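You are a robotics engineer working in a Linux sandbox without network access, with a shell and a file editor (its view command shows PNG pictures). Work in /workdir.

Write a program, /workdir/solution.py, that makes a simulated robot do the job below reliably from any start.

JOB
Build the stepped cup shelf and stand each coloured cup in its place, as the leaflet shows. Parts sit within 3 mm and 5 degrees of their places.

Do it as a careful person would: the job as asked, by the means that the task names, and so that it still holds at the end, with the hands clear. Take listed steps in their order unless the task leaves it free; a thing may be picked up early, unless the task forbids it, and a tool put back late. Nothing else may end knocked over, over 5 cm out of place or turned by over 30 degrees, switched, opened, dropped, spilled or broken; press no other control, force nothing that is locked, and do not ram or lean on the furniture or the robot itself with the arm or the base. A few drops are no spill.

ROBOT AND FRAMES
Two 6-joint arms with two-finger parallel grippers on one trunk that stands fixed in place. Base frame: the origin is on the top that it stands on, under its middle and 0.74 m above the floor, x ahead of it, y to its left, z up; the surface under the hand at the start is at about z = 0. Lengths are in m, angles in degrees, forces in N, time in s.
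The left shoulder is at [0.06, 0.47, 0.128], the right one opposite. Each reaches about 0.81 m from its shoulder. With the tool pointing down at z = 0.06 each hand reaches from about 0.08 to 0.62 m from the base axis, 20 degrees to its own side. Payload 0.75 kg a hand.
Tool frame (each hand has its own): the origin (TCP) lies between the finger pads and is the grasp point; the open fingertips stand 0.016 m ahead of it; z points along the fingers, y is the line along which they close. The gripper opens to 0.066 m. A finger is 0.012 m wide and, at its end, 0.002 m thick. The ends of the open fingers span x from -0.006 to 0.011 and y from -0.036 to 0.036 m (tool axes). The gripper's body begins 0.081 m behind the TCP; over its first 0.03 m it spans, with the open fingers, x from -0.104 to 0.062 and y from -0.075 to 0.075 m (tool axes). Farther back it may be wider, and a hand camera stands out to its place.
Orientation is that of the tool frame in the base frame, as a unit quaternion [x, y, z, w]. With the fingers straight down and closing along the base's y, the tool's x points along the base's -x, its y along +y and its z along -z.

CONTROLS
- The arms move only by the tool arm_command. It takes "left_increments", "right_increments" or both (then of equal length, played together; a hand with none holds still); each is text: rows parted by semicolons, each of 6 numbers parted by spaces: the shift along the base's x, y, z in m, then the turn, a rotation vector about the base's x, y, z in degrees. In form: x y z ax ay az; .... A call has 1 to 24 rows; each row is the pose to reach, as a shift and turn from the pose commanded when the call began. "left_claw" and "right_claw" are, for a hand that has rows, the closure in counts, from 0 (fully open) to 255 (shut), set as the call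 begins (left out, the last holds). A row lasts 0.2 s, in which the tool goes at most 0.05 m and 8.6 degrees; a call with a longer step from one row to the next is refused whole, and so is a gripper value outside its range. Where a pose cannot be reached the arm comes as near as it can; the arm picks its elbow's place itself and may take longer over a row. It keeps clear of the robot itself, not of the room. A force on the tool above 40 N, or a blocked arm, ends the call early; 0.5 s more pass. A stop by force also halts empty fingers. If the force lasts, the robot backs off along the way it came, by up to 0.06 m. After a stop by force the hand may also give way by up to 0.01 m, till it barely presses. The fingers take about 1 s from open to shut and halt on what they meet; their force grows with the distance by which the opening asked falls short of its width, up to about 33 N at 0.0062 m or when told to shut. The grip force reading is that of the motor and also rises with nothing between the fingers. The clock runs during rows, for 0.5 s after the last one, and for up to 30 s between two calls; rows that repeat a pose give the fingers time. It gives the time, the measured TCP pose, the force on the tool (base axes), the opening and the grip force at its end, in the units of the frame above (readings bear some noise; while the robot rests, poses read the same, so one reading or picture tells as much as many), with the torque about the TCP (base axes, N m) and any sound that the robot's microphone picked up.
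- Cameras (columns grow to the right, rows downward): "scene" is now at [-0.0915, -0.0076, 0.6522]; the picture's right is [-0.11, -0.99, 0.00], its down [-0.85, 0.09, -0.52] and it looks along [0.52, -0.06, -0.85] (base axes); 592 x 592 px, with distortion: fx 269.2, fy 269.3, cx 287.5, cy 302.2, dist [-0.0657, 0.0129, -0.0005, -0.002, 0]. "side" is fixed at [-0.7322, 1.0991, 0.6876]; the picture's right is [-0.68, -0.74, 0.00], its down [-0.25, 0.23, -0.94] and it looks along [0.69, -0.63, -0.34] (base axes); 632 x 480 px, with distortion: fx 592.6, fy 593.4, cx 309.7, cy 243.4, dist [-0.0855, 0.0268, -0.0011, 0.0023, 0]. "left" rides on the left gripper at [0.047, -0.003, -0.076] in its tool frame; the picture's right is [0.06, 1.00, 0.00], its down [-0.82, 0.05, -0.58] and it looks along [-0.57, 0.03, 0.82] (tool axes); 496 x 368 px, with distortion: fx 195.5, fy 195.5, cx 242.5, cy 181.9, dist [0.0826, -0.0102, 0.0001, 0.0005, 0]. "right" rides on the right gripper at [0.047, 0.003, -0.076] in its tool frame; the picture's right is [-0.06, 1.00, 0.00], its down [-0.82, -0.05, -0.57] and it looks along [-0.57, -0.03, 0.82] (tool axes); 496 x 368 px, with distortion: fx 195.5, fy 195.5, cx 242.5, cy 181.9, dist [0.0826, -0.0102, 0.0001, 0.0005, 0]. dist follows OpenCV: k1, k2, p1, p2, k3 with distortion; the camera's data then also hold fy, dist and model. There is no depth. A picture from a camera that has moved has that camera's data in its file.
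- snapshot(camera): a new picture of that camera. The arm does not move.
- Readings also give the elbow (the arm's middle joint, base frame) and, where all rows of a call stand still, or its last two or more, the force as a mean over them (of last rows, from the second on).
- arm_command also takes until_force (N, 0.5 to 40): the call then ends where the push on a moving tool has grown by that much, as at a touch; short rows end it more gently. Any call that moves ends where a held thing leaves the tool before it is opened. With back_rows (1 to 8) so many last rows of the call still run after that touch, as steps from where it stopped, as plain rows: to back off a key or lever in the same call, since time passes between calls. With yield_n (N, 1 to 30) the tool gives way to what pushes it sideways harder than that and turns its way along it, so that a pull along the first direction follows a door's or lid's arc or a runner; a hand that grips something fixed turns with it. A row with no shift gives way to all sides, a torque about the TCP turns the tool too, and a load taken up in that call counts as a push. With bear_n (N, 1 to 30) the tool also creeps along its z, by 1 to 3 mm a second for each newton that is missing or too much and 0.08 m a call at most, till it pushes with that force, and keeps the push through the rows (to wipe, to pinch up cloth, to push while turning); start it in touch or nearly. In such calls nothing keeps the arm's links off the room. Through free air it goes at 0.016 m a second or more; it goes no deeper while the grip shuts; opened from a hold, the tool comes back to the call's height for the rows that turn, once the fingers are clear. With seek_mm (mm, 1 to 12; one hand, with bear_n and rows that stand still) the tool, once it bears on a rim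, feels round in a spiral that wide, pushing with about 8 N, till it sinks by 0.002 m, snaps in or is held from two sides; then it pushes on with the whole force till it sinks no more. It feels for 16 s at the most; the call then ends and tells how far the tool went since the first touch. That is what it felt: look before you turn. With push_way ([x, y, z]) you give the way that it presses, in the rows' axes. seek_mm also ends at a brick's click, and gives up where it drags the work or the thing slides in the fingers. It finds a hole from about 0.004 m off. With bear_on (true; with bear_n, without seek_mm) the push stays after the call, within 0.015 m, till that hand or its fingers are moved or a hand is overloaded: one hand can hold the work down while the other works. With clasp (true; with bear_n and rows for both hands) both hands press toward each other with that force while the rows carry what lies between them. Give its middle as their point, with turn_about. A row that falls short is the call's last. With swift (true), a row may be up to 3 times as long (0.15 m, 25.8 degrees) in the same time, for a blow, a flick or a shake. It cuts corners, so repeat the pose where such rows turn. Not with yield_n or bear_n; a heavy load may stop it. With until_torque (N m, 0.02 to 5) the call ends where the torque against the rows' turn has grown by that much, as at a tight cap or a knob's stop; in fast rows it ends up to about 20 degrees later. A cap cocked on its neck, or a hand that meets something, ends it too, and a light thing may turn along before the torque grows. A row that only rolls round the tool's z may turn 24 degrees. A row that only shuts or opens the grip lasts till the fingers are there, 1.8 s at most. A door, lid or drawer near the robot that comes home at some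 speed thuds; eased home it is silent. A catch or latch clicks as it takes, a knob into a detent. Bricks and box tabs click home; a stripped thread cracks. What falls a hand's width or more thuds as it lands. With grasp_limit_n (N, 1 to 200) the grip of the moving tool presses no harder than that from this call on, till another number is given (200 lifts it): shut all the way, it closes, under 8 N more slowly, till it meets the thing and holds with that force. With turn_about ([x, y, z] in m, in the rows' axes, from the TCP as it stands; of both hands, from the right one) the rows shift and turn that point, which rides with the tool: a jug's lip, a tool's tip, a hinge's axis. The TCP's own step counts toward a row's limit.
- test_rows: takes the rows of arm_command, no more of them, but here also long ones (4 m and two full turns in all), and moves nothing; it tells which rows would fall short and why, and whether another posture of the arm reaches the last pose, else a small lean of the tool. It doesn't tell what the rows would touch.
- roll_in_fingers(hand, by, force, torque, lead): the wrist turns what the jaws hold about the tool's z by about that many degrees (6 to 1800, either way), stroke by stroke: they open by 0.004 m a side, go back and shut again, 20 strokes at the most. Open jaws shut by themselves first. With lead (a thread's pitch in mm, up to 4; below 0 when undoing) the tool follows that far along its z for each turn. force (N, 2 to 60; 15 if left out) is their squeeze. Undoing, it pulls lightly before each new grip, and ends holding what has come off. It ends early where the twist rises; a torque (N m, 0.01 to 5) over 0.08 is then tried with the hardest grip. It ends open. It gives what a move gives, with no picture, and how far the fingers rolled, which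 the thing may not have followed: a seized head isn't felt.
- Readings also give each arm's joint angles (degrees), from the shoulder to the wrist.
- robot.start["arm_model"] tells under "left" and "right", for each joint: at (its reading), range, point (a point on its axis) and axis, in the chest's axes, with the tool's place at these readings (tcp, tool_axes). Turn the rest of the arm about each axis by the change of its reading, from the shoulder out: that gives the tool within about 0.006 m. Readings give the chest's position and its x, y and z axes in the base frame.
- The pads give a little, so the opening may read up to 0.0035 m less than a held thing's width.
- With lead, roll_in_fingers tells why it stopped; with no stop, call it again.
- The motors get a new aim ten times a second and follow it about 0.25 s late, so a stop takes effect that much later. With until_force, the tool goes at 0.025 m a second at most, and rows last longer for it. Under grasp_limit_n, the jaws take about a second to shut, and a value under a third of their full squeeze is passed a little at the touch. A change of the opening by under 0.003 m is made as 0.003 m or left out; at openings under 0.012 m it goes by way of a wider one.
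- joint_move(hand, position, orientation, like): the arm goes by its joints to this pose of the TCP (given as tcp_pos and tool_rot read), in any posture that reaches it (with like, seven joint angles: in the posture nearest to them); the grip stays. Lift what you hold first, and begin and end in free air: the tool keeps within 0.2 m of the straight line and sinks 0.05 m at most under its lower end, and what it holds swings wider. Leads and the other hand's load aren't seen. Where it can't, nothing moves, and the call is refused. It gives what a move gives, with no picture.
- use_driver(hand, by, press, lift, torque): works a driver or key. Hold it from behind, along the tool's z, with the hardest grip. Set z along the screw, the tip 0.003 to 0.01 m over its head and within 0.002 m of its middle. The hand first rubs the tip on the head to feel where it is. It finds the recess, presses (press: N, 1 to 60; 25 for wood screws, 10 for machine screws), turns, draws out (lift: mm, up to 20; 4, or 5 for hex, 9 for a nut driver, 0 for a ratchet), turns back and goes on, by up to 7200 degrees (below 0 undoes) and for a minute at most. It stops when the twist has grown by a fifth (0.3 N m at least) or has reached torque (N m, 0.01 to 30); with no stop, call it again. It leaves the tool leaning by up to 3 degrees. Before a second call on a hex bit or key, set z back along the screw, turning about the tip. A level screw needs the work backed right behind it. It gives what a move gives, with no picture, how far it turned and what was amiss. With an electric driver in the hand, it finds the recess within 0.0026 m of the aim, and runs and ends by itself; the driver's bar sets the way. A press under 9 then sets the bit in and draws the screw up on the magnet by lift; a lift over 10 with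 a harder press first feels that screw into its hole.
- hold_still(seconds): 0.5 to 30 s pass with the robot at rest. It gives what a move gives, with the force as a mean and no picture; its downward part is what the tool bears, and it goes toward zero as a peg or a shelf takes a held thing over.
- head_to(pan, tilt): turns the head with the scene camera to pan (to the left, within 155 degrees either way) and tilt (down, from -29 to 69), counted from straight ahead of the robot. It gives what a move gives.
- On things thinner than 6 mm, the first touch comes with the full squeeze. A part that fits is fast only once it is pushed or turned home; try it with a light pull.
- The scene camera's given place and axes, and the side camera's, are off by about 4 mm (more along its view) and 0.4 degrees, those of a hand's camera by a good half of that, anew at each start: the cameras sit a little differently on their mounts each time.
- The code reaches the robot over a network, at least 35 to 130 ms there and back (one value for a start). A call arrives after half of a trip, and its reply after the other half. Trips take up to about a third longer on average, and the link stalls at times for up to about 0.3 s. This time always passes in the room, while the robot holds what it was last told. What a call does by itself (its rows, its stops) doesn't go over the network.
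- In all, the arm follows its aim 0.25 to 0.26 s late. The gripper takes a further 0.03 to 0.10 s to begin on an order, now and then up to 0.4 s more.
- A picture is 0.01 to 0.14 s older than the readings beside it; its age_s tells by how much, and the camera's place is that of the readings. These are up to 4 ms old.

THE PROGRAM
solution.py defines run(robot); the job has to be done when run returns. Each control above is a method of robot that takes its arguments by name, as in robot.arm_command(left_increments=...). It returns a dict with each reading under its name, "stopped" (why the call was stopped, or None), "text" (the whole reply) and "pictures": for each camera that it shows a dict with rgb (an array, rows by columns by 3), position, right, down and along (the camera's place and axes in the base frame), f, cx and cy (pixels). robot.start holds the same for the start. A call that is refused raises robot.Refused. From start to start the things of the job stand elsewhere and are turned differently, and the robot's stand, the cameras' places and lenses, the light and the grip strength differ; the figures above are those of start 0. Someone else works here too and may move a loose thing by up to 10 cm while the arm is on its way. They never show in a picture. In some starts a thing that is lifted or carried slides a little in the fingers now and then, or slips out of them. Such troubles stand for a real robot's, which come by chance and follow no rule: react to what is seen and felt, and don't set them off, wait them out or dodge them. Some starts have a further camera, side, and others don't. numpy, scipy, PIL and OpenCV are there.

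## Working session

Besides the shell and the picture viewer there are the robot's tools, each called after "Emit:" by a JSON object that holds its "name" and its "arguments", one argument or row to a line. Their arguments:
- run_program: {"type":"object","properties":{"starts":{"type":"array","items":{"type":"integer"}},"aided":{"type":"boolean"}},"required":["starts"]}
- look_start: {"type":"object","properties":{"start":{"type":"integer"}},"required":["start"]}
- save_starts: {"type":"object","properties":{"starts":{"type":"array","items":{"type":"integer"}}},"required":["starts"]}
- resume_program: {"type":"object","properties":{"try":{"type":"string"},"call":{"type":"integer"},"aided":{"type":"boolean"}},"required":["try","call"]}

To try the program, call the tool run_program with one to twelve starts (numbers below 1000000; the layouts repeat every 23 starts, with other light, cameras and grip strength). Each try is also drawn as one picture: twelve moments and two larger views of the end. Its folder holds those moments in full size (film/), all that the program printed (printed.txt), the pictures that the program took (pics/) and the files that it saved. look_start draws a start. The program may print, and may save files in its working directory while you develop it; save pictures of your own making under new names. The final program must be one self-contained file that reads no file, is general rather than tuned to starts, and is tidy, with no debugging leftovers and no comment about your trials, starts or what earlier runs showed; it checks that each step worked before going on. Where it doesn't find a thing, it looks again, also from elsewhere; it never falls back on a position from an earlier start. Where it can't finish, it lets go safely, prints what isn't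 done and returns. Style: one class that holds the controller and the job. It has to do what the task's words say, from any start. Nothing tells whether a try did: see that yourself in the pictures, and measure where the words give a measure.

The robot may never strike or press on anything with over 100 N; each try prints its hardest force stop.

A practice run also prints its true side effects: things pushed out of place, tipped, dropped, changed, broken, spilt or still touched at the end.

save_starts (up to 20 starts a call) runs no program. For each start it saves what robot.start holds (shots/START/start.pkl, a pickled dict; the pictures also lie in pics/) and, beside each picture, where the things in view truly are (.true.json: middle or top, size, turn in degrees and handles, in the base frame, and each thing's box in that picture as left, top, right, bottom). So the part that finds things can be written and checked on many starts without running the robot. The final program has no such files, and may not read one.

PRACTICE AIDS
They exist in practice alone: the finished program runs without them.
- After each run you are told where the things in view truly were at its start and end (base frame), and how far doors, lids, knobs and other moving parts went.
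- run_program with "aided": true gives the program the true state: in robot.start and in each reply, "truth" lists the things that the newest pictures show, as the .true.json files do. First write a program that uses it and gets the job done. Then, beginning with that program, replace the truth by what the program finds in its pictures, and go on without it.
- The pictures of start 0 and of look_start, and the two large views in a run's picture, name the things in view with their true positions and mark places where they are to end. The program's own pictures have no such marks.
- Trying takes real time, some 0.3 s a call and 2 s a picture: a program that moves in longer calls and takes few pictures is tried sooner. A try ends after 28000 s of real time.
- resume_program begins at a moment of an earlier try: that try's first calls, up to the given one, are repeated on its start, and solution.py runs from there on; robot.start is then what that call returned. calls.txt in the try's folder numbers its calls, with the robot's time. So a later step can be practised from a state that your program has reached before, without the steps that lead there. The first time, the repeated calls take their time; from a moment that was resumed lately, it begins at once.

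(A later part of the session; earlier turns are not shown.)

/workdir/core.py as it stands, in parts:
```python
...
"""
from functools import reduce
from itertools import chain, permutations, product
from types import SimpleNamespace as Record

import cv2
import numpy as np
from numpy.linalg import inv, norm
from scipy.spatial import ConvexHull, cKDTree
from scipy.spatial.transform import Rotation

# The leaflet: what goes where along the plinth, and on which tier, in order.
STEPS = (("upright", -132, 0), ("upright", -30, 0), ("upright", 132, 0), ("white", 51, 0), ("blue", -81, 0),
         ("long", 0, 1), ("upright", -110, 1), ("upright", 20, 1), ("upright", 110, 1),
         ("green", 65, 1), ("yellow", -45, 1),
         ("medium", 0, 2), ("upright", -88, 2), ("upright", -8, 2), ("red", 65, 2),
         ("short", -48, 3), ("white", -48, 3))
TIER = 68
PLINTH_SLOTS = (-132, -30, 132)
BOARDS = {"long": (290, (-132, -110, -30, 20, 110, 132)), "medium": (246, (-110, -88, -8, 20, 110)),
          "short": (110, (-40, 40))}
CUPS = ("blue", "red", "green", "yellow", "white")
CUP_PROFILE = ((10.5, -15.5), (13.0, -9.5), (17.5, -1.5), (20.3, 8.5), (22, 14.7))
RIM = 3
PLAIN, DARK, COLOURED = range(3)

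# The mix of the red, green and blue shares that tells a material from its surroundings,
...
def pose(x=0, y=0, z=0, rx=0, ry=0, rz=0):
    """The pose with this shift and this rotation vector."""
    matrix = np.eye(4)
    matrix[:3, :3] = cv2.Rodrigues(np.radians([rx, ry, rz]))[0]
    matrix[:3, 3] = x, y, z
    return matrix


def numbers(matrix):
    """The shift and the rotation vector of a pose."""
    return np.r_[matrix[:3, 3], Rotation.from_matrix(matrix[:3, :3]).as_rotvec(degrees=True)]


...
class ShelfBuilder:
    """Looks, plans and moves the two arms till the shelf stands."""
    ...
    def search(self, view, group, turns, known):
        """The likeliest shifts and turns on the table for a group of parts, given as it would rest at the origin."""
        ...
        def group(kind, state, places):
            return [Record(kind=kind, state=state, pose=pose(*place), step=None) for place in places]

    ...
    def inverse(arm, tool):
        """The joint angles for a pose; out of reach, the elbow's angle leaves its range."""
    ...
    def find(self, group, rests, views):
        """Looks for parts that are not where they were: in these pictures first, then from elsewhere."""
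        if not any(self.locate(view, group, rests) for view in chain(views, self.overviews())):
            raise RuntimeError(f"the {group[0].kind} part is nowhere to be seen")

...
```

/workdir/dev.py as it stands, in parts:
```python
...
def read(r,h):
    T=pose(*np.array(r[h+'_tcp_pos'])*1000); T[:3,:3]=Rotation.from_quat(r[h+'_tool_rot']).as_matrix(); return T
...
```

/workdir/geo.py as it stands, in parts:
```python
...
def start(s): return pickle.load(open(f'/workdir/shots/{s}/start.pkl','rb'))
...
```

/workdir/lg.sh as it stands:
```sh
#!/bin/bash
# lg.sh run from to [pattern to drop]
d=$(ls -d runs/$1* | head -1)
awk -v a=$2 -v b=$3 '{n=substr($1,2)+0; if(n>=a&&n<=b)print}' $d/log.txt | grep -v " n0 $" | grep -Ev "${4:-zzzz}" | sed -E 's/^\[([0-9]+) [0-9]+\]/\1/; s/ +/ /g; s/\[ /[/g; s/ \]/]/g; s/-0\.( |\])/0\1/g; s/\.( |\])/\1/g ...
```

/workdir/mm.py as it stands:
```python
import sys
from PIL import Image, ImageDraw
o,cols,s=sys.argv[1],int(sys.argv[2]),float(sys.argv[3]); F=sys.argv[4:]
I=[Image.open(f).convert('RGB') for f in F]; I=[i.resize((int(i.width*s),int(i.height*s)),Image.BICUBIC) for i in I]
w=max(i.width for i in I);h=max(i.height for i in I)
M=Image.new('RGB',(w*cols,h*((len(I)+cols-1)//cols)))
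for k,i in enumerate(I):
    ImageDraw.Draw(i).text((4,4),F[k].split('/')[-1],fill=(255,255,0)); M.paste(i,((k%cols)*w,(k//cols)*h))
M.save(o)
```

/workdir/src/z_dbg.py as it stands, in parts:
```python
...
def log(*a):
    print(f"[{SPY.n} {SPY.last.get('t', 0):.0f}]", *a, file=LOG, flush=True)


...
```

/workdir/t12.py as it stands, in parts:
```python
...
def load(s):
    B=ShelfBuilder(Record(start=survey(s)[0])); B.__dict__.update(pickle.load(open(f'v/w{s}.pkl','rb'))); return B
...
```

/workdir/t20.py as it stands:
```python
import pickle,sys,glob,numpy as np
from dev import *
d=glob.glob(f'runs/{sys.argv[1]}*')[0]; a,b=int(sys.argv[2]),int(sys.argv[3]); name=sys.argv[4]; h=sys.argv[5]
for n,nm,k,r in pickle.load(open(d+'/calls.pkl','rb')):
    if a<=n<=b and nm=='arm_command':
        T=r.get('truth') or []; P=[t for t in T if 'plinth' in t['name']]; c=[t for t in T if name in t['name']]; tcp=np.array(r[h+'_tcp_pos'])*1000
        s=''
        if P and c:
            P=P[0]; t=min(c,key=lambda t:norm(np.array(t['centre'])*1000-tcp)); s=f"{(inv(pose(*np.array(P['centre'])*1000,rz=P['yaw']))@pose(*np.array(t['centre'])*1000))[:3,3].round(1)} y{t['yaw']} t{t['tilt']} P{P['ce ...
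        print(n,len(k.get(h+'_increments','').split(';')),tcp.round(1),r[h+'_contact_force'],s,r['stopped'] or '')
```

Emit:
{"name": "run_program", "arguments": {
  "starts": [0,1,2,3,5,6,7,8],
  "aided": true
}}

```text
start 0: the program ran to its end; ended at 963 s after 536 calls; force stops 0; side effects: none; picture: runs/015_start0/film.png
truly, at the start (base frame, m): shelf plinth middle [0.257, -0.046, 0.012], turned 2.0 degrees; shelf upright middle [0.423, 0.333, 0.044], turned -93.0 degrees; shelf upright middle [0.42, 0.284, 0.044], turned -93.0 degrees; shelf upright middle [0.417, 0.234, 0.044], turned -93.0 degrees; glazed cup middle [0.085, 0.06, 0.015], turned -143.0 degrees; glazed cup middle [0.319, 0.19, 0.015], turned -2.0 degrees; long shelf board middle [0.399, -0.362, 0.018], turned -4.0 degrees; shelf upright middle [0.414, 0.184, 0.044], turned -93.0 degrees; shelf upright middle [0.511, 0.328, 0.044], turned -93.0 degrees; shelf upright middle [0.508, 0.278, 0.044], turned -93.0 degrees; glazed cup middle [0.333, 0.375, 0.015], turned -89.0 degrees; glazed cup middle [0.291, 0.102, 0.015], turned -134.0 degrees; medium shelf board middle [0.409, -0.549, 0.013], turned 109.0 degrees; shelf upright middle [0.505, 0.229, 0.044], turned -93.0 degrees; shelf upright middle [0.502, 0.179, 0.044], turned -93.0 degrees; glazed cup middle [0.13, 0.292, 0.015], turned -81.0 degrees
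truly, at the end (base frame, m): shelf plinth middle [0.165, 0.024, 0.012], turned -79.0 degrees; shelf upright middle [0.169, 0.004, 0.12], turned 101.0 degrees; shelf upright middle [0.159, 0.053, 0.052], turned 101.0 degrees; shelf upright middle [0.139, 0.153, 0.052], turned 101.0 degrees; glazed cup middle [0.148, 0.104, 0.039], turned -88.0 degrees; glazed cup middle [0.319, 0.19, 0.015], turned -2.0 degrees; long shelf board middle [0.165, 0.024, 0.086], turned -79.0 degrees; shelf upright middle [0.077, 0.136, 0.02], turned -169.0 degrees; shelf upright middle [0.147, 0.11, 0.188], turned -79.0 degrees; shelf upright middle [0.186, -0.084, 0.12], turned -79.0 degrees; glazed cup middle [0.302, 0.28, 0.015], turned -95.0 degrees; glazed cup middle [0.177, -0.041, 0.107], turned -120.0 degrees; medium shelf board middle [0.164, 0.024, 0.154], turned -79.0 degrees; shelf upright middle [0.143, 0.132, 0.12], turned -79.0 degrees; shelf upright middle [0.191, -0.105, 0.052], turned -79.0 degrees; glazed cup middle [0.155, 0.067, 0.107], turned -85.0 degrees
[76] recover the shelf is not where it was
[76] slide shelf is not where it was
[185] build 2 left arm did not get there: None
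[465] build 10 yellow part has moved
FAILED ogged
    return attempt(*a)
  File "solution.py", line 1032, in build_in
    choice[0].step = step
    ~~~~~~^^^
IndexError: list index out of range

worst cup 209.8 wood 71.8 tilt 90 built 13
calls 536 t 962.5

start 1: the program ran to its end; ended at 1042 s after 517 calls; force stops 0; side effects: none; picture: runs/015_start1/film.png
truly, at the start (base frame, m): shelf plinth middle [0.32, -0.027, 0.012], turned -92.0 degrees; shelf upright middle [0.395, 0.34, 0.044], turned -87.0 degrees; shelf upright middle [0.397, 0.29, 0.044], turned -87.0 degrees; shelf upright middle [0.4, 0.24, 0.044], turned -87.0 degrees; glazed cup middle [0.604, 0.291, 0.015], turned 127.0 degrees; glazed cup middle [0.171, 0.091, 0.015], turned -159.0 degrees; long shelf board middle [0.158, -0.131, 0.006], turned -95.0 degrees; shelf upright middle [0.403, 0.19, 0.044], turned -87.0 degrees; shelf upright middle [0.482, 0.345, 0.044], turned -87.0 degrees; shelf upright middle [0.485, 0.295, 0.044], turned -87.0 degrees; glazed cup middle [0.268, 0.414, 0.015], turned 25.0 degrees; glazed cup middle [0.451, 0.027, 0.015], turned 59.0 degrees; medium shelf board middle [0.219, -0.43, 0.006], turned -93.0 degrees; shelf upright middle [0.488, 0.245, 0.044], turned -87.0 degrees; shelf upright middle [0.491, 0.195, 0.044], turned -87.0 degrees; glazed cup middle [0.22, 0.233, 0.015], turned 131.0 degrees
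truly, at the end (base frame, m): shelf plinth middle [0.204, 0.029, 0.012], turned -91.0 degrees; shelf upright middle [0.204, -0.081, 0.12], turned -91.0 degrees; shelf upright middle [0.203, -0.103, 0.052], turned -91.0 degrees; shelf upright middle [0.205, 0.059, 0.052], turned -91.0 degrees; glazed cup middle [0.206, 0.11, 0.039], turned 66.0 degrees; glazed cup middle [0.203, -0.021, 0.039], turned -173.0 degrees; long shelf board middle [0.205, 0.029, 0.086], turned -91.0 degrees; shelf upright middle [0.206, 0.161, 0.052], turned -91.0 degrees; shelf upright middle [0.484, 0.345, 0.044], turned -87.0 degrees; shelf upright middle [0.487, 0.295, 0.044], turned -87.0 degrees; glazed cup middle [0.206, 0.074, 0.107], turned -37.0 degrees; glazed cup middle [0.205, -0.037, 0.107], turned 29.0 degrees; medium shelf board middle [0.219, -0.43, 0.006], turned -93.0 degrees; shelf upright middle [0.205, 0.009, 0.12], turned -91.0 degrees; shelf upright middle [0.206, 0.139, 0.12], turned -91.0 degrees; glazed cup middle [0.22, 0.233, 0.015], turned 131.0 degrees
[65] slide shelf is not where it was
[158] build 2 left arm did not get there: None
[181] build 3 right arm did not get there: None
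[332] build 9 left arm did not get there: None
[377] build 11 right arm did not get there: None
[391] build 11 right arm did not get there: None
[403] build 11 right arm did not get there: None
[415] build 11 right arm did not get there: None
[428] build 11 right arm did not get there: None
[441] build 11 right arm did not get there: None
[453] build 11 right arm did not get there: None
[465] build 11 right arm did not get there: None
[478] build 11 right arm did not get there: None
[491] build 11 right arm did not get there: None
[503] build 11 right arm did not get there: None
[516] build 11 right arm did not get there: None
FAILED "solution.py", line 1156, in persist
    raise RuntimeError(trouble or "it takes too many tries")
RuntimeError: the right arm did not get there: None

worst cup 82.3 wood 334.0 tilt 0 built 11
calls 517 t 1041.7

start 2: the program ran to its end; ended at 1040 s after 526 calls; force stops 0; side effects: none; picture: runs/015_start2/film.png
truly, at the start (base frame, m): shelf plinth middle [0.34, -0.05, 0.012], turned -90.0 degrees; shelf upright middle [0.419, 0.323, 0.044], turned -90.0 degrees; shelf upright middle [0.419, 0.273, 0.044], turned -90.0 degrees; shelf upright middle [0.42, 0.223, 0.044], turned -90.0 degrees; glazed cup middle [0.214, 0.182, 0.015], turned 175.0 degrees; glazed cup middle [-0.006, 0.097, 0.015], turned -128.0 degrees; long shelf board middle [0.381, -0.35, 0.018], turned -5.0 degrees; shelf upright middle [0.42, 0.173, 0.044], turned -90.0 degrees; shelf upright middle [0.507, 0.323, 0.044], turned -90.0 degrees; shelf upright middle [0.507, 0.273, 0.044], turned -90.0 degrees; glazed cup middle [0.162, 0.079, 0.015], turned 103.0 degrees; glazed cup middle [0.288, 0.193, 0.015], turned -131.0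 degrees; medium shelf board middle [0.283, -0.567, 0.006], turned 19.0 degrees; shelf upright middle [0.508, 0.223, 0.044], turned -90.0 degrees; shelf upright middle [0.508, 0.173, 0.044], turned -90.0 degrees; glazed cup middle [0.45, 0.032, 0.015], turned 71.0 degrees
truly, at the end (base frame, m): shelf plinth middle [0.195, 0.03, 0.012], turned -86.0 degrees; shelf upright middle [0.203, -0.08, 0.12], turned 94.0 degrees; shelf upright middle [0.205, -0.102, 0.052], turned 94.0 degrees; shelf upright middle [0.193, 0.06, 0.052], turned 94.0 degrees; glazed cup middle [0.19, 0.111, 0.039], turned 153.0 degrees; glazed cup middle [0.199, -0.02, 0.039], turned 41.0 degrees; long shelf board middle [0.195, 0.03, 0.086], turned -86.0 degrees; shelf upright middle [0.186, 0.162, 0.052], turned 94.0 degrees; shelf upright middle [0.194, 0.038, 0.188], turned -86.0 degrees; shelf upright middle [0.189, 0.118, 0.188], turned -86.0 degrees; glazed cup middle [0.193, 0.076, 0.107], turned 121.0 degrees; glazed cup middle [0.2, -0.037, 0.107], turned 145.0 degrees; medium shelf board middle [0.195, 0.03, 0.154], turned -86.0 degrees; shelf upright middle [0.196, 0.01, 0.12], turned -86.0 degrees; shelf upright middle [0.188, 0.14, 0.12], turned -86.0 degrees; glazed cup middle [0.201, -0.035, 0.175], turned 45.0 degrees
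[176] build 2 left arm did not get there: None
[447] build 14 left arm did not get there: None
[471] build 15 left arm did not get there: None
worst cup 2.2 wood 0.9 tilt 0 built 17
calls 526 t 1039.5

start 3: the program ran to its end; ended at 1691 s after 914 calls; force stops 0; side effects: curio board2 is still touched; picture: runs/015_start3/film.png
truly, at the start (base frame, m): shelf plinth middle [0.312, 0.018, 0.012], turned -95.0 degrees; shelf upright middle [0.368, 0.395, 0.044], turned -103.0 degrees; shelf upright middle [0.357, 0.346, 0.044], turned -103.0 degrees; shelf upright middle [0.346, 0.297, 0.044], turned -103.0 degrees; glazed cup middle [0.15, -0.037, 0.015], turned 123.0 degrees; glazed cup middle [0.338, 0.5, 0.015], turned 109.0 degrees; long shelf board middle [0.348, -0.312, 0.018], turned 4.0 degrees; shelf upright middle [0.335, 0.249, 0.044], turned -103.0 degrees; shelf upright middle [0.454, 0.375, 0.044], turned -103.0 degrees; shelf upright middle [0.443, 0.327, 0.044], turned -103.0 degrees; glazed cup middle [0.099, 0.15, 0.015], turned 105.0 degrees; glazed cup middle [0.208, 0.415, 0.015], turned -17.0 degrees; medium shelf board middle [0.317, -0.487, 0.014], turned -127.0 degrees; shelf upright middle [0.432, 0.278, 0.044], turned -103.0 degrees; shelf upright middle [0.421, 0.229, 0.044], turned -103.0 degrees; glazed cup middle [0.06, 0.222, 0.015], turned -154.0 degrees
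truly, at the end (base frame, m): shelf plinth middle [0.202, 0.033, 0.012], turned -91.0 degrees; shelf upright middle [0.072, 0.277, 0.006], turned 57.0 degrees; shelf upright middle [0.203, 0.012, 0.12], turned 90.0 degrees; shelf upright middle [0.201, -0.1, 0.052], turned 90.0 degrees; glazed cup middle [0.202, 0.115, 0.039], turned 138.0 degrees; glazed cup middle [0.338, 0.5, 0.015], turned 109.0 degrees; long shelf board middle [0.203, 0.032, 0.086], turned -90.0 degrees; shelf upright middle [0.204, 0.164, 0.052], turned 90.0 degrees; shelf upright middle [0.202, 0.077, 0.166], turned -87.0 degrees; shelf upright middle [0.202, -0.078, 0.12], turned 90.0 degrees; glazed cup middle [0.202, 0.078, 0.107], turned 155.0 degrees; glazed cup middle [0.201, -0.032, 0.107], turned 40.0 degrees; medium shelf board middle [0.203, 0.032, 0.154], turned -90.0 degrees; shelf upright middle [0.203, 0.142, 0.12], turned 90.0 degrees; shelf upright middle [0.203, 0.062, 0.052], turned -91.0 degrees; glazed cup middle [0.204, -0.032, 0.175], turned -48.0 degrees
[62] slide left arm did not get there: None
[146] build 1 left arm did not get there: None
[147] recover the left arm did not get there: None
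[198] build 2 left arm did not get there: None
[210] recover the left arm did not get there: None
[246] build 3 a finger came down on something beside white part
[756] build 15 shelf is not where it was
[773] recover the shelf is not where it was
[790] recover the shelf is not where it was
[791] recover the right arm did not get there: None
[795] recover the right arm did not get there: stopped in row 6 (right hand): the he
[857] build 15 shelf is not where it was
[869] recover the shelf is not where it was
[880] recover the shelf is not where it was
[891] recover the shelf is not where it was
[902] recover the shelf is not where it was
[913] recover the shelf is not where it was
FAILED 
  File "solution.py", line 1156, in persist
    raise RuntimeError(trouble or "it takes too many tries")
RuntimeError: the shelf is not where it was

worst cup 363.0 wood 178.5 tilt 90 built 15
calls 914 t 1690.3

start 5: the program ran to its end; ended at 862 s after 476 calls; force stops 0; side effects: none; picture: runs/015_start5/film.png
truly, at the start (base frame, m): shelf plinth middle [0.244, -0.084, 0.012], turned 39.0 degrees; shelf upright middle [0.405, 0.324, 0.044], turned -83.0 degrees; shelf upright middle [0.411, 0.274, 0.044], turned -83.0 degrees; shelf upright middle [0.417, 0.224, 0.044], turned -83.0 degrees; glazed cup middle [0.212, 0.106, 0.015], turned -17.0 degrees; glazed cup middle [0.066, 0.316, 0.015], turned 154.0 degrees; long shelf board middle [0.32, -0.375, 0.018], turned -3.0 degrees; shelf upright middle [0.422, 0.175, 0.044], turned -83.0 degrees; shelf upright middle [0.493, 0.334, 0.044], turned -83.0 degrees; shelf upright middle [0.498, 0.284, 0.044], turned -83.0 degrees; glazed cup middle [0.305, 0.125, 0.015], turned -36.0 degrees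; glazed cup middle [0.183, 0.38, 0.015], turned 29.0 degrees; medium shelf board middle [0.456, -0.475, 0.013], turned 5.0 degrees; shelf upright middle [0.504, 0.234, 0.044], turned -83.0 degrees; shelf upright middle [0.51, 0.185, 0.044], turned -83.0 degrees; glazed cup middle [0.34, 0.46, 0.015], turned 56.0 degrees
truly, at the end (base frame, m): shelf plinth middle [0.161, 0.052, 0.012], turned 90.0 degrees; shelf upright middle [0.161, -0.059, 0.12], turned -90.0 degrees; shelf upright middle [0.16, 0.184, 0.052], turned -90.0 degrees; shelf upright middle [0.161, 0.022, 0.052], turned -90.0 degrees; glazed cup middle [0.162, -0.029, 0.039], turned -93.0 degrees; glazed cup middle [0.162, 0.004, 0.243], turned -116.0 degrees; long shelf board middle [0.161, 0.051, 0.086], turned 90.0 degrees; shelf upright middle [0.162, -0.08, 0.052], turned -90.0 degrees; shelf upright middle [0.161, 0.043, 0.188], turned -90.0 degrees; shelf upright middle [0.161, -0.037, 0.188], turned -90.0 degrees; glazed cup middle [0.161, 0.007, 0.107], turned -81.0 degrees; glazed cup middle [0.161, 0.116, 0.107], turned -17.0 degrees; medium shelf board middle [0.161, 0.051, 0.154], turned 90.0 degrees; shelf upright middle [0.161, 0.161, 0.12], turned -90.0 degrees; shelf upright middle [0.161, 0.071, 0.12], turned -90.0 degrees; glazed cup middle [0.161, 0.115, 0.175], turned 10.0 degrees
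[82] build 0 left arm did not get there: None
worst cup 2.0 wood 1.1 tilt 0 built 17
calls 476 t 862.2

start 6: the program ran to its end; ended at 726 s after 375 calls; force stops 0; side effects: curio upright0 is still touched; curio cup3 is still touched; picture: runs/015_start6/film.png
truly, at the start (base frame, m): shelf plinth middle [0.226, -0.008, 0.012], turned -13.0 degrees; shelf upright middle [0.346, 0.275, 0.044], turned -88.0 degrees; shelf upright middle [0.349, 0.225, 0.044], turned -88.0 degrees; shelf upright middle [0.351, 0.175, 0.044], turned -88.0 degrees; glazed cup middle [0.361, 0.367, 0.015], turned 111.0 degrees; glazed cup middle [0.145, 0.303, 0.015], turned 177.0 degrees; long shelf board middle [0.287, -0.308, 0.018], turned 1.0 degrees; shelf upright middle [0.353, 0.125, 0.044], turned -88.0 degrees; shelf upright middle [0.434, 0.279, 0.044], turned -88.0 degrees; shelf upright middle [0.436, 0.229, 0.044], turned -88.0 degrees; glazed cup middle [0.238, 0.199, 0.015], turned -158.0 degrees; glazed cup middle [0.651, 0.192, 0.015], turned -166.0 degrees; medium shelf board middle [0.309, -0.475, 0.018], turned 15.0 degrees; shelf upright middle [0.439, 0.179, 0.044], turned -88.0 degrees; shelf upright middle [0.441, 0.129, 0.044], turned -88.0 degrees; glazed cup middle [0.448, 0.367, 0.015], turned 11.0 degrees
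truly, at the end (base frame, m): shelf plinth middle [0.171, 0.033, 0.012], turned -86.0 degrees; shelf upright middle [0.173, 0.013, 0.12], turned -86.0 degrees; shelf upright middle [0.181, -0.098, 0.052], turned -86.0 degrees; shelf upright middle [0.169, 0.064, 0.052], turned -86.0 degrees; glazed cup middle [0.164, 0.114, 0.039], turned 14.0 degrees; glazed cup middle [0.145, 0.303, 0.015], turned 177.0 degrees; long shelf board middle [0.172, 0.034, 0.086], turned -86.0 degrees; shelf upright middle [0.162, 0.165, 0.052], turned -86.0 degrees; shelf upright middle [0.432, 0.281, 0.044], turned -88.0 degrees; shelf upright middle [0.433, 0.231, 0.044], turned -88.0 degrees; glazed cup middle [0.075, 0.219, 0.015], turned 173.0 degrees; glazed cup middle [0.178, -0.033, 0.131], turned 167.0 degrees; medium shelf board middle [0.309, -0.475, 0.018], turned 15.0 degrees; shelf upright middle [0.179, -0.076, 0.12], turned -86.0 degrees; shelf upright middle [0.164, 0.144, 0.12], turned -86.0 degrees; glazed cup middle [0.448, 0.367, 0.015], turned 11.0 degrees
[9] calib right shelf is not where it was
[162] build 2 left arm did not get there: None
[334] build 9 left arm did not get there: None
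[343] recover the left arm did not get there: None
[344] recover the left arm did not get there: None
[349] recover the left arm did not get there: None
[350] recover the left arm did not get there: None
[356] recover the left arm did not get there: None
[357] recover the left arm did not get there: None
[362] recover the left arm did not get there: None
[363] recover the left arm did not get there: None
[368] recover the left arm did not get there: None
[369] recover the left arm did not get there: None
[374] recover the left arm did not get there: None
FAILED  "solution.py", line 1156, in persist
    raise RuntimeError(trouble or "it takes too many tries")
RuntimeError: the left arm did not get there: None

worst cup 352.4 wood 399.2 tilt 6 built 9
calls 375 t 726.3

start 7: the program ran to its end; ended at 1034 s after 485 calls; force stops 0; side effects: none; picture: runs/015_start7/film.png
truly, at the start (base frame, m): shelf plinth middle [0.34, -0.05, 0.012], turned -90.0 degrees; shelf upright middle [0.362, 0.306, 0.044], turned -87.0 degrees; shelf upright middle [0.364, 0.256, 0.044], turned -87.0 degrees; shelf upright middle [0.367, 0.206, 0.044], turned -87.0 degrees; glazed cup middle [0.228, 0.339, 0.015], turned 56.0 degrees; glazed cup middle [0.148, 0.092, 0.015], turned -83.0 degrees; long shelf board middle [0.235, -0.258, 0.006], turned -88.0 degrees; shelf upright middle [0.369, 0.156, 0.044], turned -87.0 degrees; shelf upright middle [0.449, 0.311, 0.044], turned -87.0 degrees; shelf upright middle [0.452, 0.261, 0.044], turned -87.0 degrees; glazed cup middle [0.359, 0.411, 0.015], turned -155.0 degrees; glazed cup middle [0.125, 0.301, 0.015], turned -96.0 degrees; medium shelf board middle [0.438, -0.502, 0.013], turned -170.0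 degrees; shelf upright middle [0.454, 0.211, 0.044], turned -87.0 degrees; shelf upright middle [0.457, 0.161, 0.044], turned -87.0 degrees; glazed cup middle [0.225, -0.052, 0.015], turned -17.0 degrees
truly, at the end (base frame, m): shelf plinth middle [0.176, 0.029, 0.012], turned -85.0 degrees; shelf upright middle [0.188, -0.081, 0.12], turned 96.0 degrees; shelf upright middle [0.189, -0.103, 0.052], turned 96.0 degrees; shelf upright middle [0.174, 0.059, 0.052], turned 96.0 degrees; glazed cup middle [0.169, 0.11, 0.039], turned 16.0 degrees; glazed cup middle [0.171, 0.078, 0.243], turned -95.0 degrees; long shelf board middle [0.176, 0.028, 0.086], turned -84.0 degrees; shelf upright middle [0.163, 0.16, 0.052], turned 96.0 degrees; shelf upright middle [0.175, 0.037, 0.188], turned 96.0 degrees; shelf upright middle [0.167, 0.116, 0.188], turned -84.0 degrees; glazed cup middle [0.172, 0.074, 0.107], turned 135.0 degrees; glazed cup middle [0.184, -0.036, 0.107], turned -106.0 degrees; medium shelf board middle [0.177, 0.029, 0.154], turned -84.0 degrees; shelf upright middle [0.179, 0.009, 0.12], turned -84.0 degrees; shelf upright middle [0.165, 0.138, 0.12], turned -84.0 degrees; glazed cup middle [0.184, -0.037, 0.175], turned -148.0 degrees
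[165] build 2 left arm did not get there: None
[454] build 15 right arm did not get there: None
worst cup 2.2 wood 1.5 tilt 0 built 17
calls 485 t 1033.8

start 8: the program ran to its end; ended at 1010 s after 529 calls; force stops 0; side effects: none; picture: runs/015_start8/film.png
truly, at the start (base frame, m): shelf plinth middle [0.278, -0.006, 0.012], turned -178.0 degrees; shelf upright middle [0.37, 0.345, 0.044], turned -106.0 degrees; shelf upright middle [0.356, 0.296, 0.044], turned -106.0 degrees; shelf upright middle [0.343, 0.248, 0.044], turned -106.0 degrees; glazed cup middle [0.624, 0.261, 0.015], turned -62.0 degrees; glazed cup middle [0.047, 0.313, 0.015], turned -27.0 degrees; long shelf board middle [0.297, -0.13, 0.006], turned 0.0 degrees; shelf upright middle [0.329, 0.2, 0.044], turned -106.0 degrees; shelf upright middle [0.455, 0.32, 0.044], turned -106.0 degrees; shelf upright middle [0.441, 0.272, 0.044], turned -106.0 degrees; glazed cup middle [0.179, 0.109, 0.015], turned 3.0 degrees; glazed cup middle [0.374, 0.421, 0.015], turned -14.0 degrees; medium shelf board middle [0.325, -0.52, 0.013], turned -50.0 degrees; shelf upright middle [0.427, 0.224, 0.044], turned -106.0 degrees; shelf upright middle [0.413, 0.176, 0.044], turned -106.0 degrees; glazed cup middle [0.29, 0.1, 0.015], turned 85.0 degrees
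truly, at the end (base frame, m): shelf plinth middle [0.203, 0.049, 0.012], turned 89.0 degrees; shelf upright middle [0.202, -0.039, 0.188], turned 90.0 degrees; shelf upright middle [0.203, 0.069, 0.12], turned -91.0 degrees; shelf upright middle [0.202, 0.019, 0.052], turned -91.0 degrees; glazed cup middle [0.202, -0.03, 0.039], turned -133.0 degrees; glazed cup middle [0.204, 0.001, 0.243], turned -87.0 degrees; long shelf board middle [0.203, 0.048, 0.086], turned 89.0 degrees; shelf upright middle [0.201, -0.083, 0.052], turned -91.0 degrees; shelf upright middle [0.203, 0.041, 0.188], turned 89.0 degrees; shelf upright middle [0.204, 0.159, 0.12], turned -90.0 degrees; glazed cup middle [0.204, 0.004, 0.107], turned 8.0 degrees; glazed cup middle [0.205, 0.115, 0.107], turned -44.0 degrees; medium shelf board middle [0.203, 0.049, 0.154], turned 90.0 degrees; shelf upright middle [0.202, -0.061, 0.12], turned 89.0 degrees; shelf upright middle [0.204, 0.181, 0.052], turned -91.0 degrees; glazed cup middle [0.204, 0.115, 0.175], turned 48.0 degrees
[188] build 4 blue part has moved
[190] recover the left arm did not get there: None
[199] build 4 blue part has moved
[208] build 4 left arm did not get there: None
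[451] build 14 red part has moved
worst cup 2.0 wood 1.0 tilt 0 built 17
calls 529 t 1009.5
```

```bash
cd /workdir && grep -h "TEXT" runs/015_*/log.txt | cut -c1-330 | head -8; grep -c TEXT runs/015_*/log.txt; cat > t24.py <<'E'
import pickle,sys,glob,numpy as np,re
np.set_printoptions(precision=0,suppress=True,linewidth=200)
for d in sorted(glob.glob(f'runs/{sys.argv[1]}*')):
    bad=[int(m) for m in re.findall(r'\[(\d+) \d+\] TROUBLE.*did not get there: None',open(d+'/log.txt').read())][:4]
    C={c[0]:c for c in pickle.load(open(d+'/calls.pkl','rb'))}
    for n in bad:
        _,nm,k,r=C[n]; h='left' if 'left_increments' in k else 'right'; p=max(i for i in C if i<n and h+'_tcp_pos' in C[i][3]); r0=C[p][3]
        rows=k[h+'_increments'].split(';'); last=np.array(rows[-1].split(),float)
        print(d[5:],n,h,len(rows),'from',np.array(r0[h+'_tcp_pos'])*1000,'miss',(np.array(r[h+'_tcp_pos'])-r0[h+'_tcp_pos']-last[:3])*1000,'q',np.delete(r[h+'_joint angles'],2),'dt %.1f'%(r['t']-r0['t']))
E
python3 t24.py 015
```

```text
[373 709] TEXT t: 709.0 | left_tcp_pos: [0.2804, 0.4823, 0.2974] | left_tool_rot: [-0.008, 1.0, 0.007, -0.011] | left_contact_force: [1.4, 0.0, 1.3] | left_wrist_torque: [0.03, -0.01, -0.01] | left_width: 0.0659 | left_grasp_force: 0.1 | left_joint angles: [-2.5, -23.8, 0.0, 100.3, -0.8, 104.8, -1.8] | left_elbow: [-0.0071, 0.46
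[374 710] TEXT t: 709.7 | left_tcp_pos: [0.2804, 0.4823, 0.2974] | left_tool_rot: [-0.008, 1.0, 0.007, -0.011] | left_contact_force: [2.7, 0.2, 0.9] | left_wrist_torque: [0.04, -0.03, 0.03] | left_width: 0.0659 | left_grasp_force: 0.0 | left_joint angles: [-2.5, -23.8, 0.0, 100.3, -0.8, 104.8, -1.8] | left_elbow: [-0.0071, 0.466
[376 711] TEXT t: 710.7 | left_tcp_pos: [0.2803, 0.4823, 0.2974] | left_tool_rot: [-0.008, 1.0, 0.007, -0.011] | left_contact_force: [1.5, 0.0, 0.3] | left_wrist_torque: [0.01, -0.02, 0.03] | left_width: 0.0659 | left_grasp_force: 0.2 | left_joint angles: [-2.5, -23.9, 0.0, 100.3, -0.8, 104.8, -1.8] | left_elbow: [-0.0071, 0.466
[377 712] TEXT t: 711.7 | left_tcp_pos: [0.2803, 0.4823, 0.2974] | left_tool_rot: [-0.008, 1.0, 0.007, -0.011] | left_contact_force: [2.1, 0.1, 0.4] | left_wrist_torque: [-0.01, 0.0, 0.0] | left_width: 0.0659 | left_grasp_force: 0.1 | left_joint angles: [-2.5, -23.9, 0.0, 100.3, -0.8, 104.8, -1.8] | left_elbow: [-0.0071, 0.4669,
[388 741] TEXT t: 741.4 | left_tcp_pos: [0.2795, 0.4825, 0.2973] | left_tool_rot: [-0.009, 1.0, 0.006, -0.011] | left_contact_force: [0.8, -0.6, 0.4] | left_wrist_torque: [0.02, -0.01, -0.02] | left_width: 0.0659 | left_grasp_force: 0.1 | left_joint angles: [-2.6, -24.0, 0.0, 100.4, -0.8, 104.8, -1.9] | left_elbow: [-0.0071, 0.4
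[390 742] TEXT t: 742.4 | left_tcp_pos: [0.2795, 0.4825, 0.2973] | left_tool_rot: [-0.009, 1.0, 0.006, -0.011] | left_contact_force: [0.1, -0.5, 0.6] | left_wrist_torque: [0.01, 0.0, 0.0] | left_width: 0.0659 | left_grasp_force: 0.1 | left_joint angles: [-2.6, -24.0, 0.0, 100.4, -0.8, 104.8, -1.9] | left_elbow: [-0.008, 0.4668, 
[401 772] TEXT t: 771.9 | left_tcp_pos: [0.2793, 0.4826, 0.2975] | left_tool_rot: [-0.009, 1.0, 0.006, -0.01] | left_contact_force: [0.7, -0.2, -0.4] | left_wrist_torque: [-0.01, 0.02, 0.03] | left_width: 0.0659 | left_grasp_force: 0.0 | left_joint angles: [-2.6, -24.0, 0.0, 100.4, -0.8, 104.8, -1.9] | left_elbow: [-0.008, 0.466
[403 773] TEXT t: 772.9 | left_tcp_pos: [0.2793, 0.4826, 0.2975] | left_tool_rot: [-0.009, 1.0, 0.006, -0.01] | left_contact_force: [-0.1, 0.1, 0.4] | left_wrist_torque: [0.01, -0.03, -0.05] | left_width: 0.0659 | left_grasp_force: 0.0 | left_joint angles: [-2.6, -24.1, 0.0, 100.4, -0.8, 104.8, -1.9] | left_elbow: [-0.008, 0.466
runs/015_start0/log.txt:0
runs/015_start1/log.txt:26
runs/015_start2/log.txt:0
runs/015_start3/log.txt:2
runs/015_start5/log.txt:0
runs/015_start6/log.txt:0
runs/015_start7/log.txt:0
runs/015_start8/log.txt:0
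015_start0 185 left 5 from [ 194. -102.   71.] miss [ -2.   0. -24.] q [76. 35. 61.  4. 64. -3.] dt 1.5
015_start1 158 left 3 from [ 207. -106.   70.] miss [ -4.   6. -34.] q [ 74.  38.  61.   6.  63. -18.] dt 1.2
015_start1 181 right 5 from [ 77. 106.  22.] miss [ -2.  -2. -18.] q [ 92.  44.  53. -11.  76.  44.] dt 1.6
015_start1 332 left 5 from [454.  29.  18.] miss [ -3.  -0. -19.] q [49. 48. 46. -2. 78.  5.] dt 1.5
015_start1 377 right 2 from [ 216. -433.   74.] miss [0. 1. 8.] q [ -18.  -25.  150.   27.   70. -124.] dt 1.0
015_start2 176 left 3 from [ 204. -109.   82.] miss [ -4.   6. -36.] q [ 75.  36.  62.   2.  61. -10.] dt 1.2
015_start2 447 left 5 from [450.  29.  23.] miss [ -2.   2. -17.] q [49. 44. 52. -2. 73.  5.] dt 1.6
015_start2 471 left 5 from [  55. -163.   23.] miss [  0.   3. -26.] q [91. 49. 47. -1. 64.  1.] dt 1.5
015_start3 62 left 5 from [ 84. -99.  19.] miss [ -3.  -0. -17.] q [91. 44. 53. -8. 77. 49.] dt 1.6
015_start3 146 left 9 from [204.  55.  97.] miss [ 1. -3.  4.] q [ 70.  14. 101.   3.  53. -21.] dt 2.4
015_start3 147 left 6 from [204.  51.  83.] miss [ -2.  24. -45.] q [ 69.  14. 100.   2.  62. -21.] dt 1.8
015_start3 198 left 3 from [ 202. -105.   76.] miss [ -4.   5. -33.] q [ 75.  37.  61.   4.  63. -14.] dt 1.2
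015_start5 82 left 5 from [160. -80.  58.] miss [ -3.   2. -23.] q [79. 30. 73.  4. 58. -9.] dt 1.6
015_start6 162 left 5 from [182. -97.  64.] miss [ -3.   2. -22.] q [ 77.  34.  65.   4.  62. -11.] dt 1.7
015_start6 334 left 5 from [648. 193.  22.] miss [ -3.  -0. -24.] q [ 17.  47.  56.  34.  52. -59.] dt 1.7
015_start6 343 left 2 from [175. -34. 135.] miss [-0. -1.  4.] q [ 69.  12. 102.  40.  33. -60.] dt 1.0
015_start6 344 left 6 from [175. -33. 135.] miss [ -2.  15. -48.] q [ 69.  12. 101.  32.  40. -53.] dt 1.8
015_start7 165 left 5 from [196. -96.  67.] miss [  3.   2. -22.] q [75. 35. 61.  4. 66. -8.] dt 1.7
015_start7 454 right 1 from [167.  77. 246.] miss [-1. -2. -6.] q [ 75.  21.  62.  11.  69. -22.] dt 0.9
015_start8 190 left 6 from [628. 261.  84.] miss [ -0.  -1. -23.] q [21. 38. 55. -1. 66.  2.] dt 1.8
015_start8 208 left 5 from [638. 347.  29.] miss [ -5.  -3. -22.] q [12. 36. 68.  2. 55. -8.] dt 1.5
```

```bash
cd /workdir && ./lg.sh 015_start3 133 150 "fit (plinth|long|med|white|blue|yell|green|red)|plinth true|TEXT" | cut -c1-120; python3 t20.py 015_start3 140 149 upright left | cut -c1-110;  ./lg.sh 015_start6 330 345 "fit (plinth|long|med|upr)|plinth true|TEXT" | cut -c1-120;python3 t20.py 015_start6 339 345 cup left | cut -c1-110
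```

```text
133 fit upright 2 m0.42 n49 [-0.1 -0.1 -0.3 0 0 0]
133 fit upright 7 m0.50 n245 [1.4 -1.6 -0.3 -0.4 -0.4 0.2]
133 look left shelf True off [0.6 -0.4 0.5 -2.1 -0.8 2.9 0.9 0.8 -0.7 -0.2 0.1 0] w66.0
133 fit upright 1 m0.42 n131 [0.4 0 -0.4 0.1 -1 0]
135 settle 2 [0.8 0.4]
136 follow 1 miss [0.9 0.9] F [0.8 0.4 3]
137 claw (0, 200) w56.8 f 25.8
138 follow 1 miss [0.8 0.3] F [0.3 -1 -4.4]
138 PUT upright 
139 travel left [203.4 59.8 103.7] room 24
140 fit upright 1 m0.17 n183 [-0.6 -0.6 -9.4 -0.6 0.1 0.3]
140 fit upright 1 m0.16 n187 [0.1 -0.8 1.5 0.3 16 -0.3]
140 fit upright 2 m0.27 n155 [0 0 0.1 0 0 0]
140 fit upright 2 m0.26 n157 [-0.2 0 0.1 0 0 -0.1]
140 look left shelf True off [0.6 -0.4 0.5 -2.1 -0.8 2.9 0.9 0.8 -0.7 -0.2 0 0] w56.8
140 held true-est [-1.5 -0.7 -23.2] yaw -91/-90.7 tilt 3/0.3
145 settle 5 [6.9 13.4]
146 TROUBLE the left arm did not get there: None
146 RECOVER
147 TROUBLE in recover the left arm did not get there: None
147 RECOVER
148 follow 1 miss [5.9 4.6] F [-1.5 -0.8 -3]
148 PUT upright 
150 travel left [203.4 59.9 103.7] room 24
141 2 [203.6  52.1  99.5] [-1.7, -2.7, 17.1] [-26.   -2.5  50. ] y-91.0 t10 P[0.203, 0.031]-91.0 
142 2 [203.4  50.5  98.7] [0.5, -6.3, 20.6] [-25.   -2.4  50. ] y-91.0 t12 P[0.203, 0.031]-91.0 
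143 2 [203.6  50.7  98.6] [0.1, -7.7, 23.6] [-26.   -1.5  50. ] y-91.0 t12 P[0.203, 0.031]-91.0 
144 2 [203.6  51.8  98.3] [0.4, -5.0, 23.6] [-26.   -1.5  50. ] y-91.0 t11 P[0.203, 0.031]-91.0 
145 2 [203.7  54.6  97.3] [-1.5, -5.0, 23.2] [-28.   -1.5  50. ] y-91.0 t9 P[0.203, 0.031]-91.0 
146 9 [203.9  50.6  83.1] [-1.8, -4.9, 25.7] [-24.   -1.4  49. ] y-91.0 t19 P[0.203, 0.031]-91.0 
147 6 [203.8  72.9  85.5] [-1.2, 0.5, -4.0] [-44.   -2.8  53. ] y-91.0 t8 P[0.203, 0.031]-91.0 
148 6 [206.8  68.9 130.2] [-1.5, -0.8, -3.0] [-40.    0.3  97. ] y-91.0 t7 P[0.203, 0.031]-91.0 
331 settle 4 [1.1 -0.6]
332 follow 1 miss [1.8 -2.3] F [-1.7 0.8 2.3]
333 claw (0, 14) w37.8 f 13.1
334 TROUBLE the left arm did not get there: None
334 RECOVER
335 follow 1 miss [2.1 12.6] F [1.4 0.2 -3.9]
335 PUT green 
338 travel left [183.5 -28.7 149.8] room 7
339 fit green 1 m0.31 n19 [1.3 0 0 0 1 0]
339 fit green 1 m0.38 n17 [1.9 0.1 -0.3 -0.1 1.8 0]
339 look left shelf True off [0.5 -0.1 -0.1 -0.1 -0.6 -0.6 0.8 1 0.4 0.1 0.1 0] w37.8
339 held true-est [-0.3 -6.3 -0.1] yaw 152/-100.8 tilt 1/0.9
343 TROUBLE in recover the left arm did not get there: None
343 RECOVER
344 TROUBLE in recover the left arm did not get there: None
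344 RECOVER
345 follow 1 miss [4.9 3.5] F [-0.2 -0.9 -4.1]
345 PUT green 
340 2 [175.1 -34.4 135.1] [-1.2, -3.3, 15.5] [ 71.  -2. 117.] y154.0 t3 P[0.171, 0.033]-86.0 
341 2 [175.3 -34.6 135. ] [-0.8, -5.9, 19.0] [ 71.  -2. 117.] y154.0 t3 P[0.171, 0.033]-86.0 
342 2 [175.2 -34.  135. ] [-0.1, -5.7, 20.5] [ 71.  -2. 117.] y153.0 t3 P[0.171, 0.033]-86.0 
343 2 [175.1 -32.7 134.9] [0.1, -8.3, 23.8] [ 69.   -1.8 117. ] y153.0 t3 P[0.171, 0.033]-86.0 
344 6 [174.3 -19.4 135.4] [-1.5, 0.7, -2.5] [ 55.   -1.8 117. ] y152.0 t3 P[0.171, 0.033]-86.0 
345 6 [178.9 -21.  178.7] [-0.2, -0.9, -4.1] [ 57.3   2.  161. ] y152.0 t2 P[0.171, 0.033]-86.0 
```

```bash
cd /workdir && ./lg.sh 015_start1 370 378 "fit (plinth|long|upr|white|blue|yell|green|red)|plinth true|TEXT" | cut -c1-120; python3 - <<'E'
import pickle,numpy as np
C=pickle.load(open('runs/015_start1/calls.pkl','rb'))
for n,nm,k,r in C:
    if 371<=n<=378 and nm=='arm_command' and 'right_increments' in k:
        print(n,len(k.get('right_increments','').split(';')),k.get('right_increments','').split(';')[-1],r['right_tcp_pos'],r['right_joint angles'],r['t'])
E
```

```text
370 travel right [202.5 26.1 201.7] room 26
371 look right shelf True off [-1.8 -0.4 -0.2 3.6 1.8 2.6 0.7 -0.1 0.7 -0.2 -0.2 0] w65.9
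371 PICK medium right lean 30 ease 0.70 [217.1 -423.5 10.5]
374 travel right [218.1 -426.3 73.1] room 21
375 fit short 1 m0.28 n52 [0.1 1.4 -0.3 0 0 -0.1]
375 look right shelf False off [-1.8 -0.4 -0.2 3.6 1.8 2.6 0.7 -0.1 0.7 -0.2 -0.2 0] w65.9
375 fit medium 1 m0.73 n195 [2.4 -1.1 -3.4 1.2 -0.1 -1.1]
375 fit medium 1 m0.54 n157 [13.9 1 -4.8 -0.5 3.8 -0.6]
375 measure medium [(155.4, 56.6, 0.73), (83.4, 12.1, 0.54)]
377 TROUBLE the right arm did not get there: None
377 RECOVER
378 claw (66,) w65.9 f 0.1
372 24  0.13691 -0.32254 -0.05578 -13.32820 1.47900 -0.88686 [0.334, -0.2836, 0.149] [25.0, -8.8, 0.0, 117.1, 17.1, 64.0, -75.6] 703.6
373 24  -0.11810 -0.14813 -0.08473 9.30132 4.08558 -0.19431 [0.2158, -0.4327, 0.0745] [-18.4, -25.4, 0.0, 150.5, 27.2, 68.3, -124.6] 709.0
374 1 -0.00051 0.00008 -0.00442 -0.01073 0.01615 0.06434 [0.2157, -0.4327, 0.0745] [-18.4, -25.4, 0.0, 150.5, 27.2, 68.3, -124.6] 709.7
376 2  -0.00361 -0.00142 -0.01726 -0.03562 -1.12581 -0.81698 [0.2156, -0.4326, 0.0744] [-18.4, -25.4, 0.0, 150.6, 27.2, 68.3, -124.6] 710.7
377 2  -0.00489 0.00152 -0.00637 0.44955 0.51602 -0.35190 [0.2108, -0.4301, 0.0764] [-18.4, -25.4, 0.0, 150.4, 27.1, 70.1, -123.8] 711.7
378 1 0.00000 0.00000 0.00000 -0.00000 0.00000 0.00000 [0.2109, -0.4301, 0.0765] [-18.4, -25.4, 0.0, 150.4, 27.1, 70.1, -123.8] 712.5
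```

```bash
cd /workdir && grep "PICK green" runs/015_start6/log.txt; python3 mm.py v/m.png 2 0.8 runs/015_start6/o0339.jpg runs/015_start3/o0140.jpg; ls runs/015_start6/film
```

```text
[324 638] PICK green left lean 40 ease 0.10 [654.  197.9  15.5]
00_0s.png
01_35s.png
02_75s.png
03_104s.png
04_140s.png
05_198s.png
06_237s.png
07_340s.png
08_425s.png
09_526s.png
10_719s.png
11_726s.png
```

View /workdir/v/m.png

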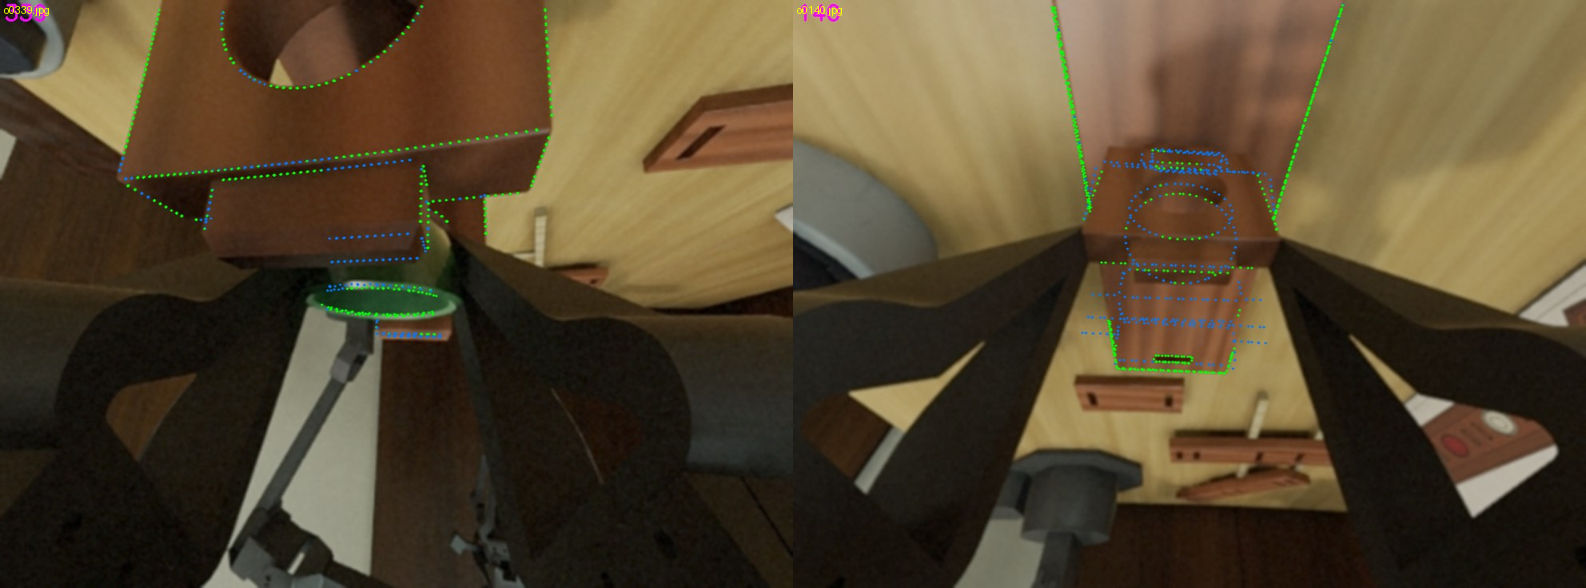

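```bash
cd /workdir && cp solution.py /tmp/sol_015.py && python3 - <<'E'
src=open('core.py').read()+'''
import re
np.set_printoptions(precision=0, suppress=True, linewidth=220)
def run(robot):
    b = ShelfBuilder(robot); out=open("log.txt","w")
    def test(arm, poses, tag):
        rows = [np.r_[(aim - arm.command)[:3, 3] / 1000, numbers(aim @ inv(arm.command))[3:]] for aim in poses]
        text = "; ".join(" ".join(f"{number:.5f}" for number in row) for row in rows)
        try: t = robot.test_rows(**{arm.name + "_increments": text})["text"]
        except robot.Refused as e: t = "REFUSED " + str(e)
        m = re.search(r"row (\\d+)", t)
        i = int(m.group(1)) - 1 if m else -1
        print(tag, i, poses[i][:3, 3], b.inverse(arm, poses[i]), t[t.find("("):][:150], file=out, flush=True)
    arm = b.arms[1]
    for z in (20, 70, 200, 300):
        for lean in (-30, 0, 30):
            for roll in (0, 90, -120):
                test(arm, [pose(60 + r, -470, z) @ pose(ry=180 - lean) @ pose(rz=roll) for r in np.linspace(320, 90, 24)], f"self z{z} l{lean} r{roll}")
    for z in (20, 100, 230):
        for lean in (0, 30):
            for roll in (0, 90, -90, 160):
                test(arm, [pose(x, 0, z, rz=80) @ pose(ry=180 - lean) @ pose(rz=roll) for x in np.linspace(230, 0, 24)], f"postx z{z} l{lean} r{roll}")
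                test(arm, [pose(0, -y, z, rz=95) @ pose(ry=180 - lean) @ pose(rz=roll) for y in np.linspace(260, 30, 24)], f"posty z{z} l{lean} r{roll}")
    print(robot.start["arm_model"]["right"], file=out, flush=True)
'''
open('solution.py','w').write(src)
E
```

```text
(no output)
```

Emit:
{"name": "run_program", "arguments": {
  "starts": [1]
}}

```text
start 1: the program ran to its end; ended at 5 s after 84 calls; force stops 0; side effects: none; picture: runs/016_start1/film.png
truly, at the start (base frame, m): shelf plinth middle [0.32, -0.027, 0.012], turned -92.0 degrees; shelf upright middle [0.395, 0.34, 0.044], turned -87.0 degrees; shelf upright middle [0.397, 0.29, 0.044], turned -87.0 degrees; shelf upright middle [0.4, 0.24, 0.044], turned -87.0 degrees; glazed cup middle [0.604, 0.291, 0.015], turned 127.0 degrees; glazed cup middle [0.171, 0.091, 0.015], turned -159.0 degrees; long shelf board middle [0.158, -0.131, 0.006], turned -95.0 degrees; shelf upright middle [0.403, 0.19, 0.044], turned -87.0 degrees; shelf upright middle [0.482, 0.345, 0.044], turned -87.0 degrees; shelf upright middle [0.485, 0.295, 0.044], turned -87.0 degrees; glazed cup middle [0.268, 0.414, 0.015], turned 25.0 degrees; glazed cup middle [0.451, 0.027, 0.015], turned 59.0 degrees; medium shelf board middle [0.219, -0.43, 0.006], turned -93.0 degrees; shelf upright middle [0.488, 0.245, 0.044], turned -87.0 degrees; shelf upright middle [0.491, 0.195, 0.044], turned -87.0 degrees; glazed cup middle [0.22, 0.233, 0.015], turned 131.0 degrees
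truly, at the end (base frame, m): shelf plinth middle [0.32, -0.027, 0.012], turned -92.0 degrees; shelf upright middle [0.395, 0.34, 0.044], turned -87.0 degrees; shelf upright middle [0.397, 0.29, 0.044], turned -87.0 degrees; shelf upright middle [0.4, 0.24, 0.044], turned -87.0 degrees; glazed cup middle [0.604, 0.291, 0.015], turned 127.0 degrees; glazed cup middle [0.171, 0.091, 0.015], turned -159.0 degrees; long shelf board middle [0.158, -0.131, 0.006], turned -95.0 degrees; shelf upright middle [0.403, 0.19, 0.044], turned -87.0 degrees; shelf upright middle [0.482, 0.345, 0.044], turned -87.0 degrees; shelf upright middle [0.485, 0.295, 0.044], turned -87.0 degrees; glazed cup middle [0.268, 0.414, 0.015], turned 25.0 degrees; glazed cup middle [0.451, 0.027, 0.015], turned 59.0 degrees; medium shelf board middle [0.219, -0.43, 0.006], turned -93.0 degrees; shelf upright middle [0.488, 0.245, 0.044], turned -87.0 degrees; shelf upright middle [0.491, 0.195, 0.044], turned -87.0 degrees; glazed cup middle [0.22, 0.233, 0.015], turned 131.0 degrees
```

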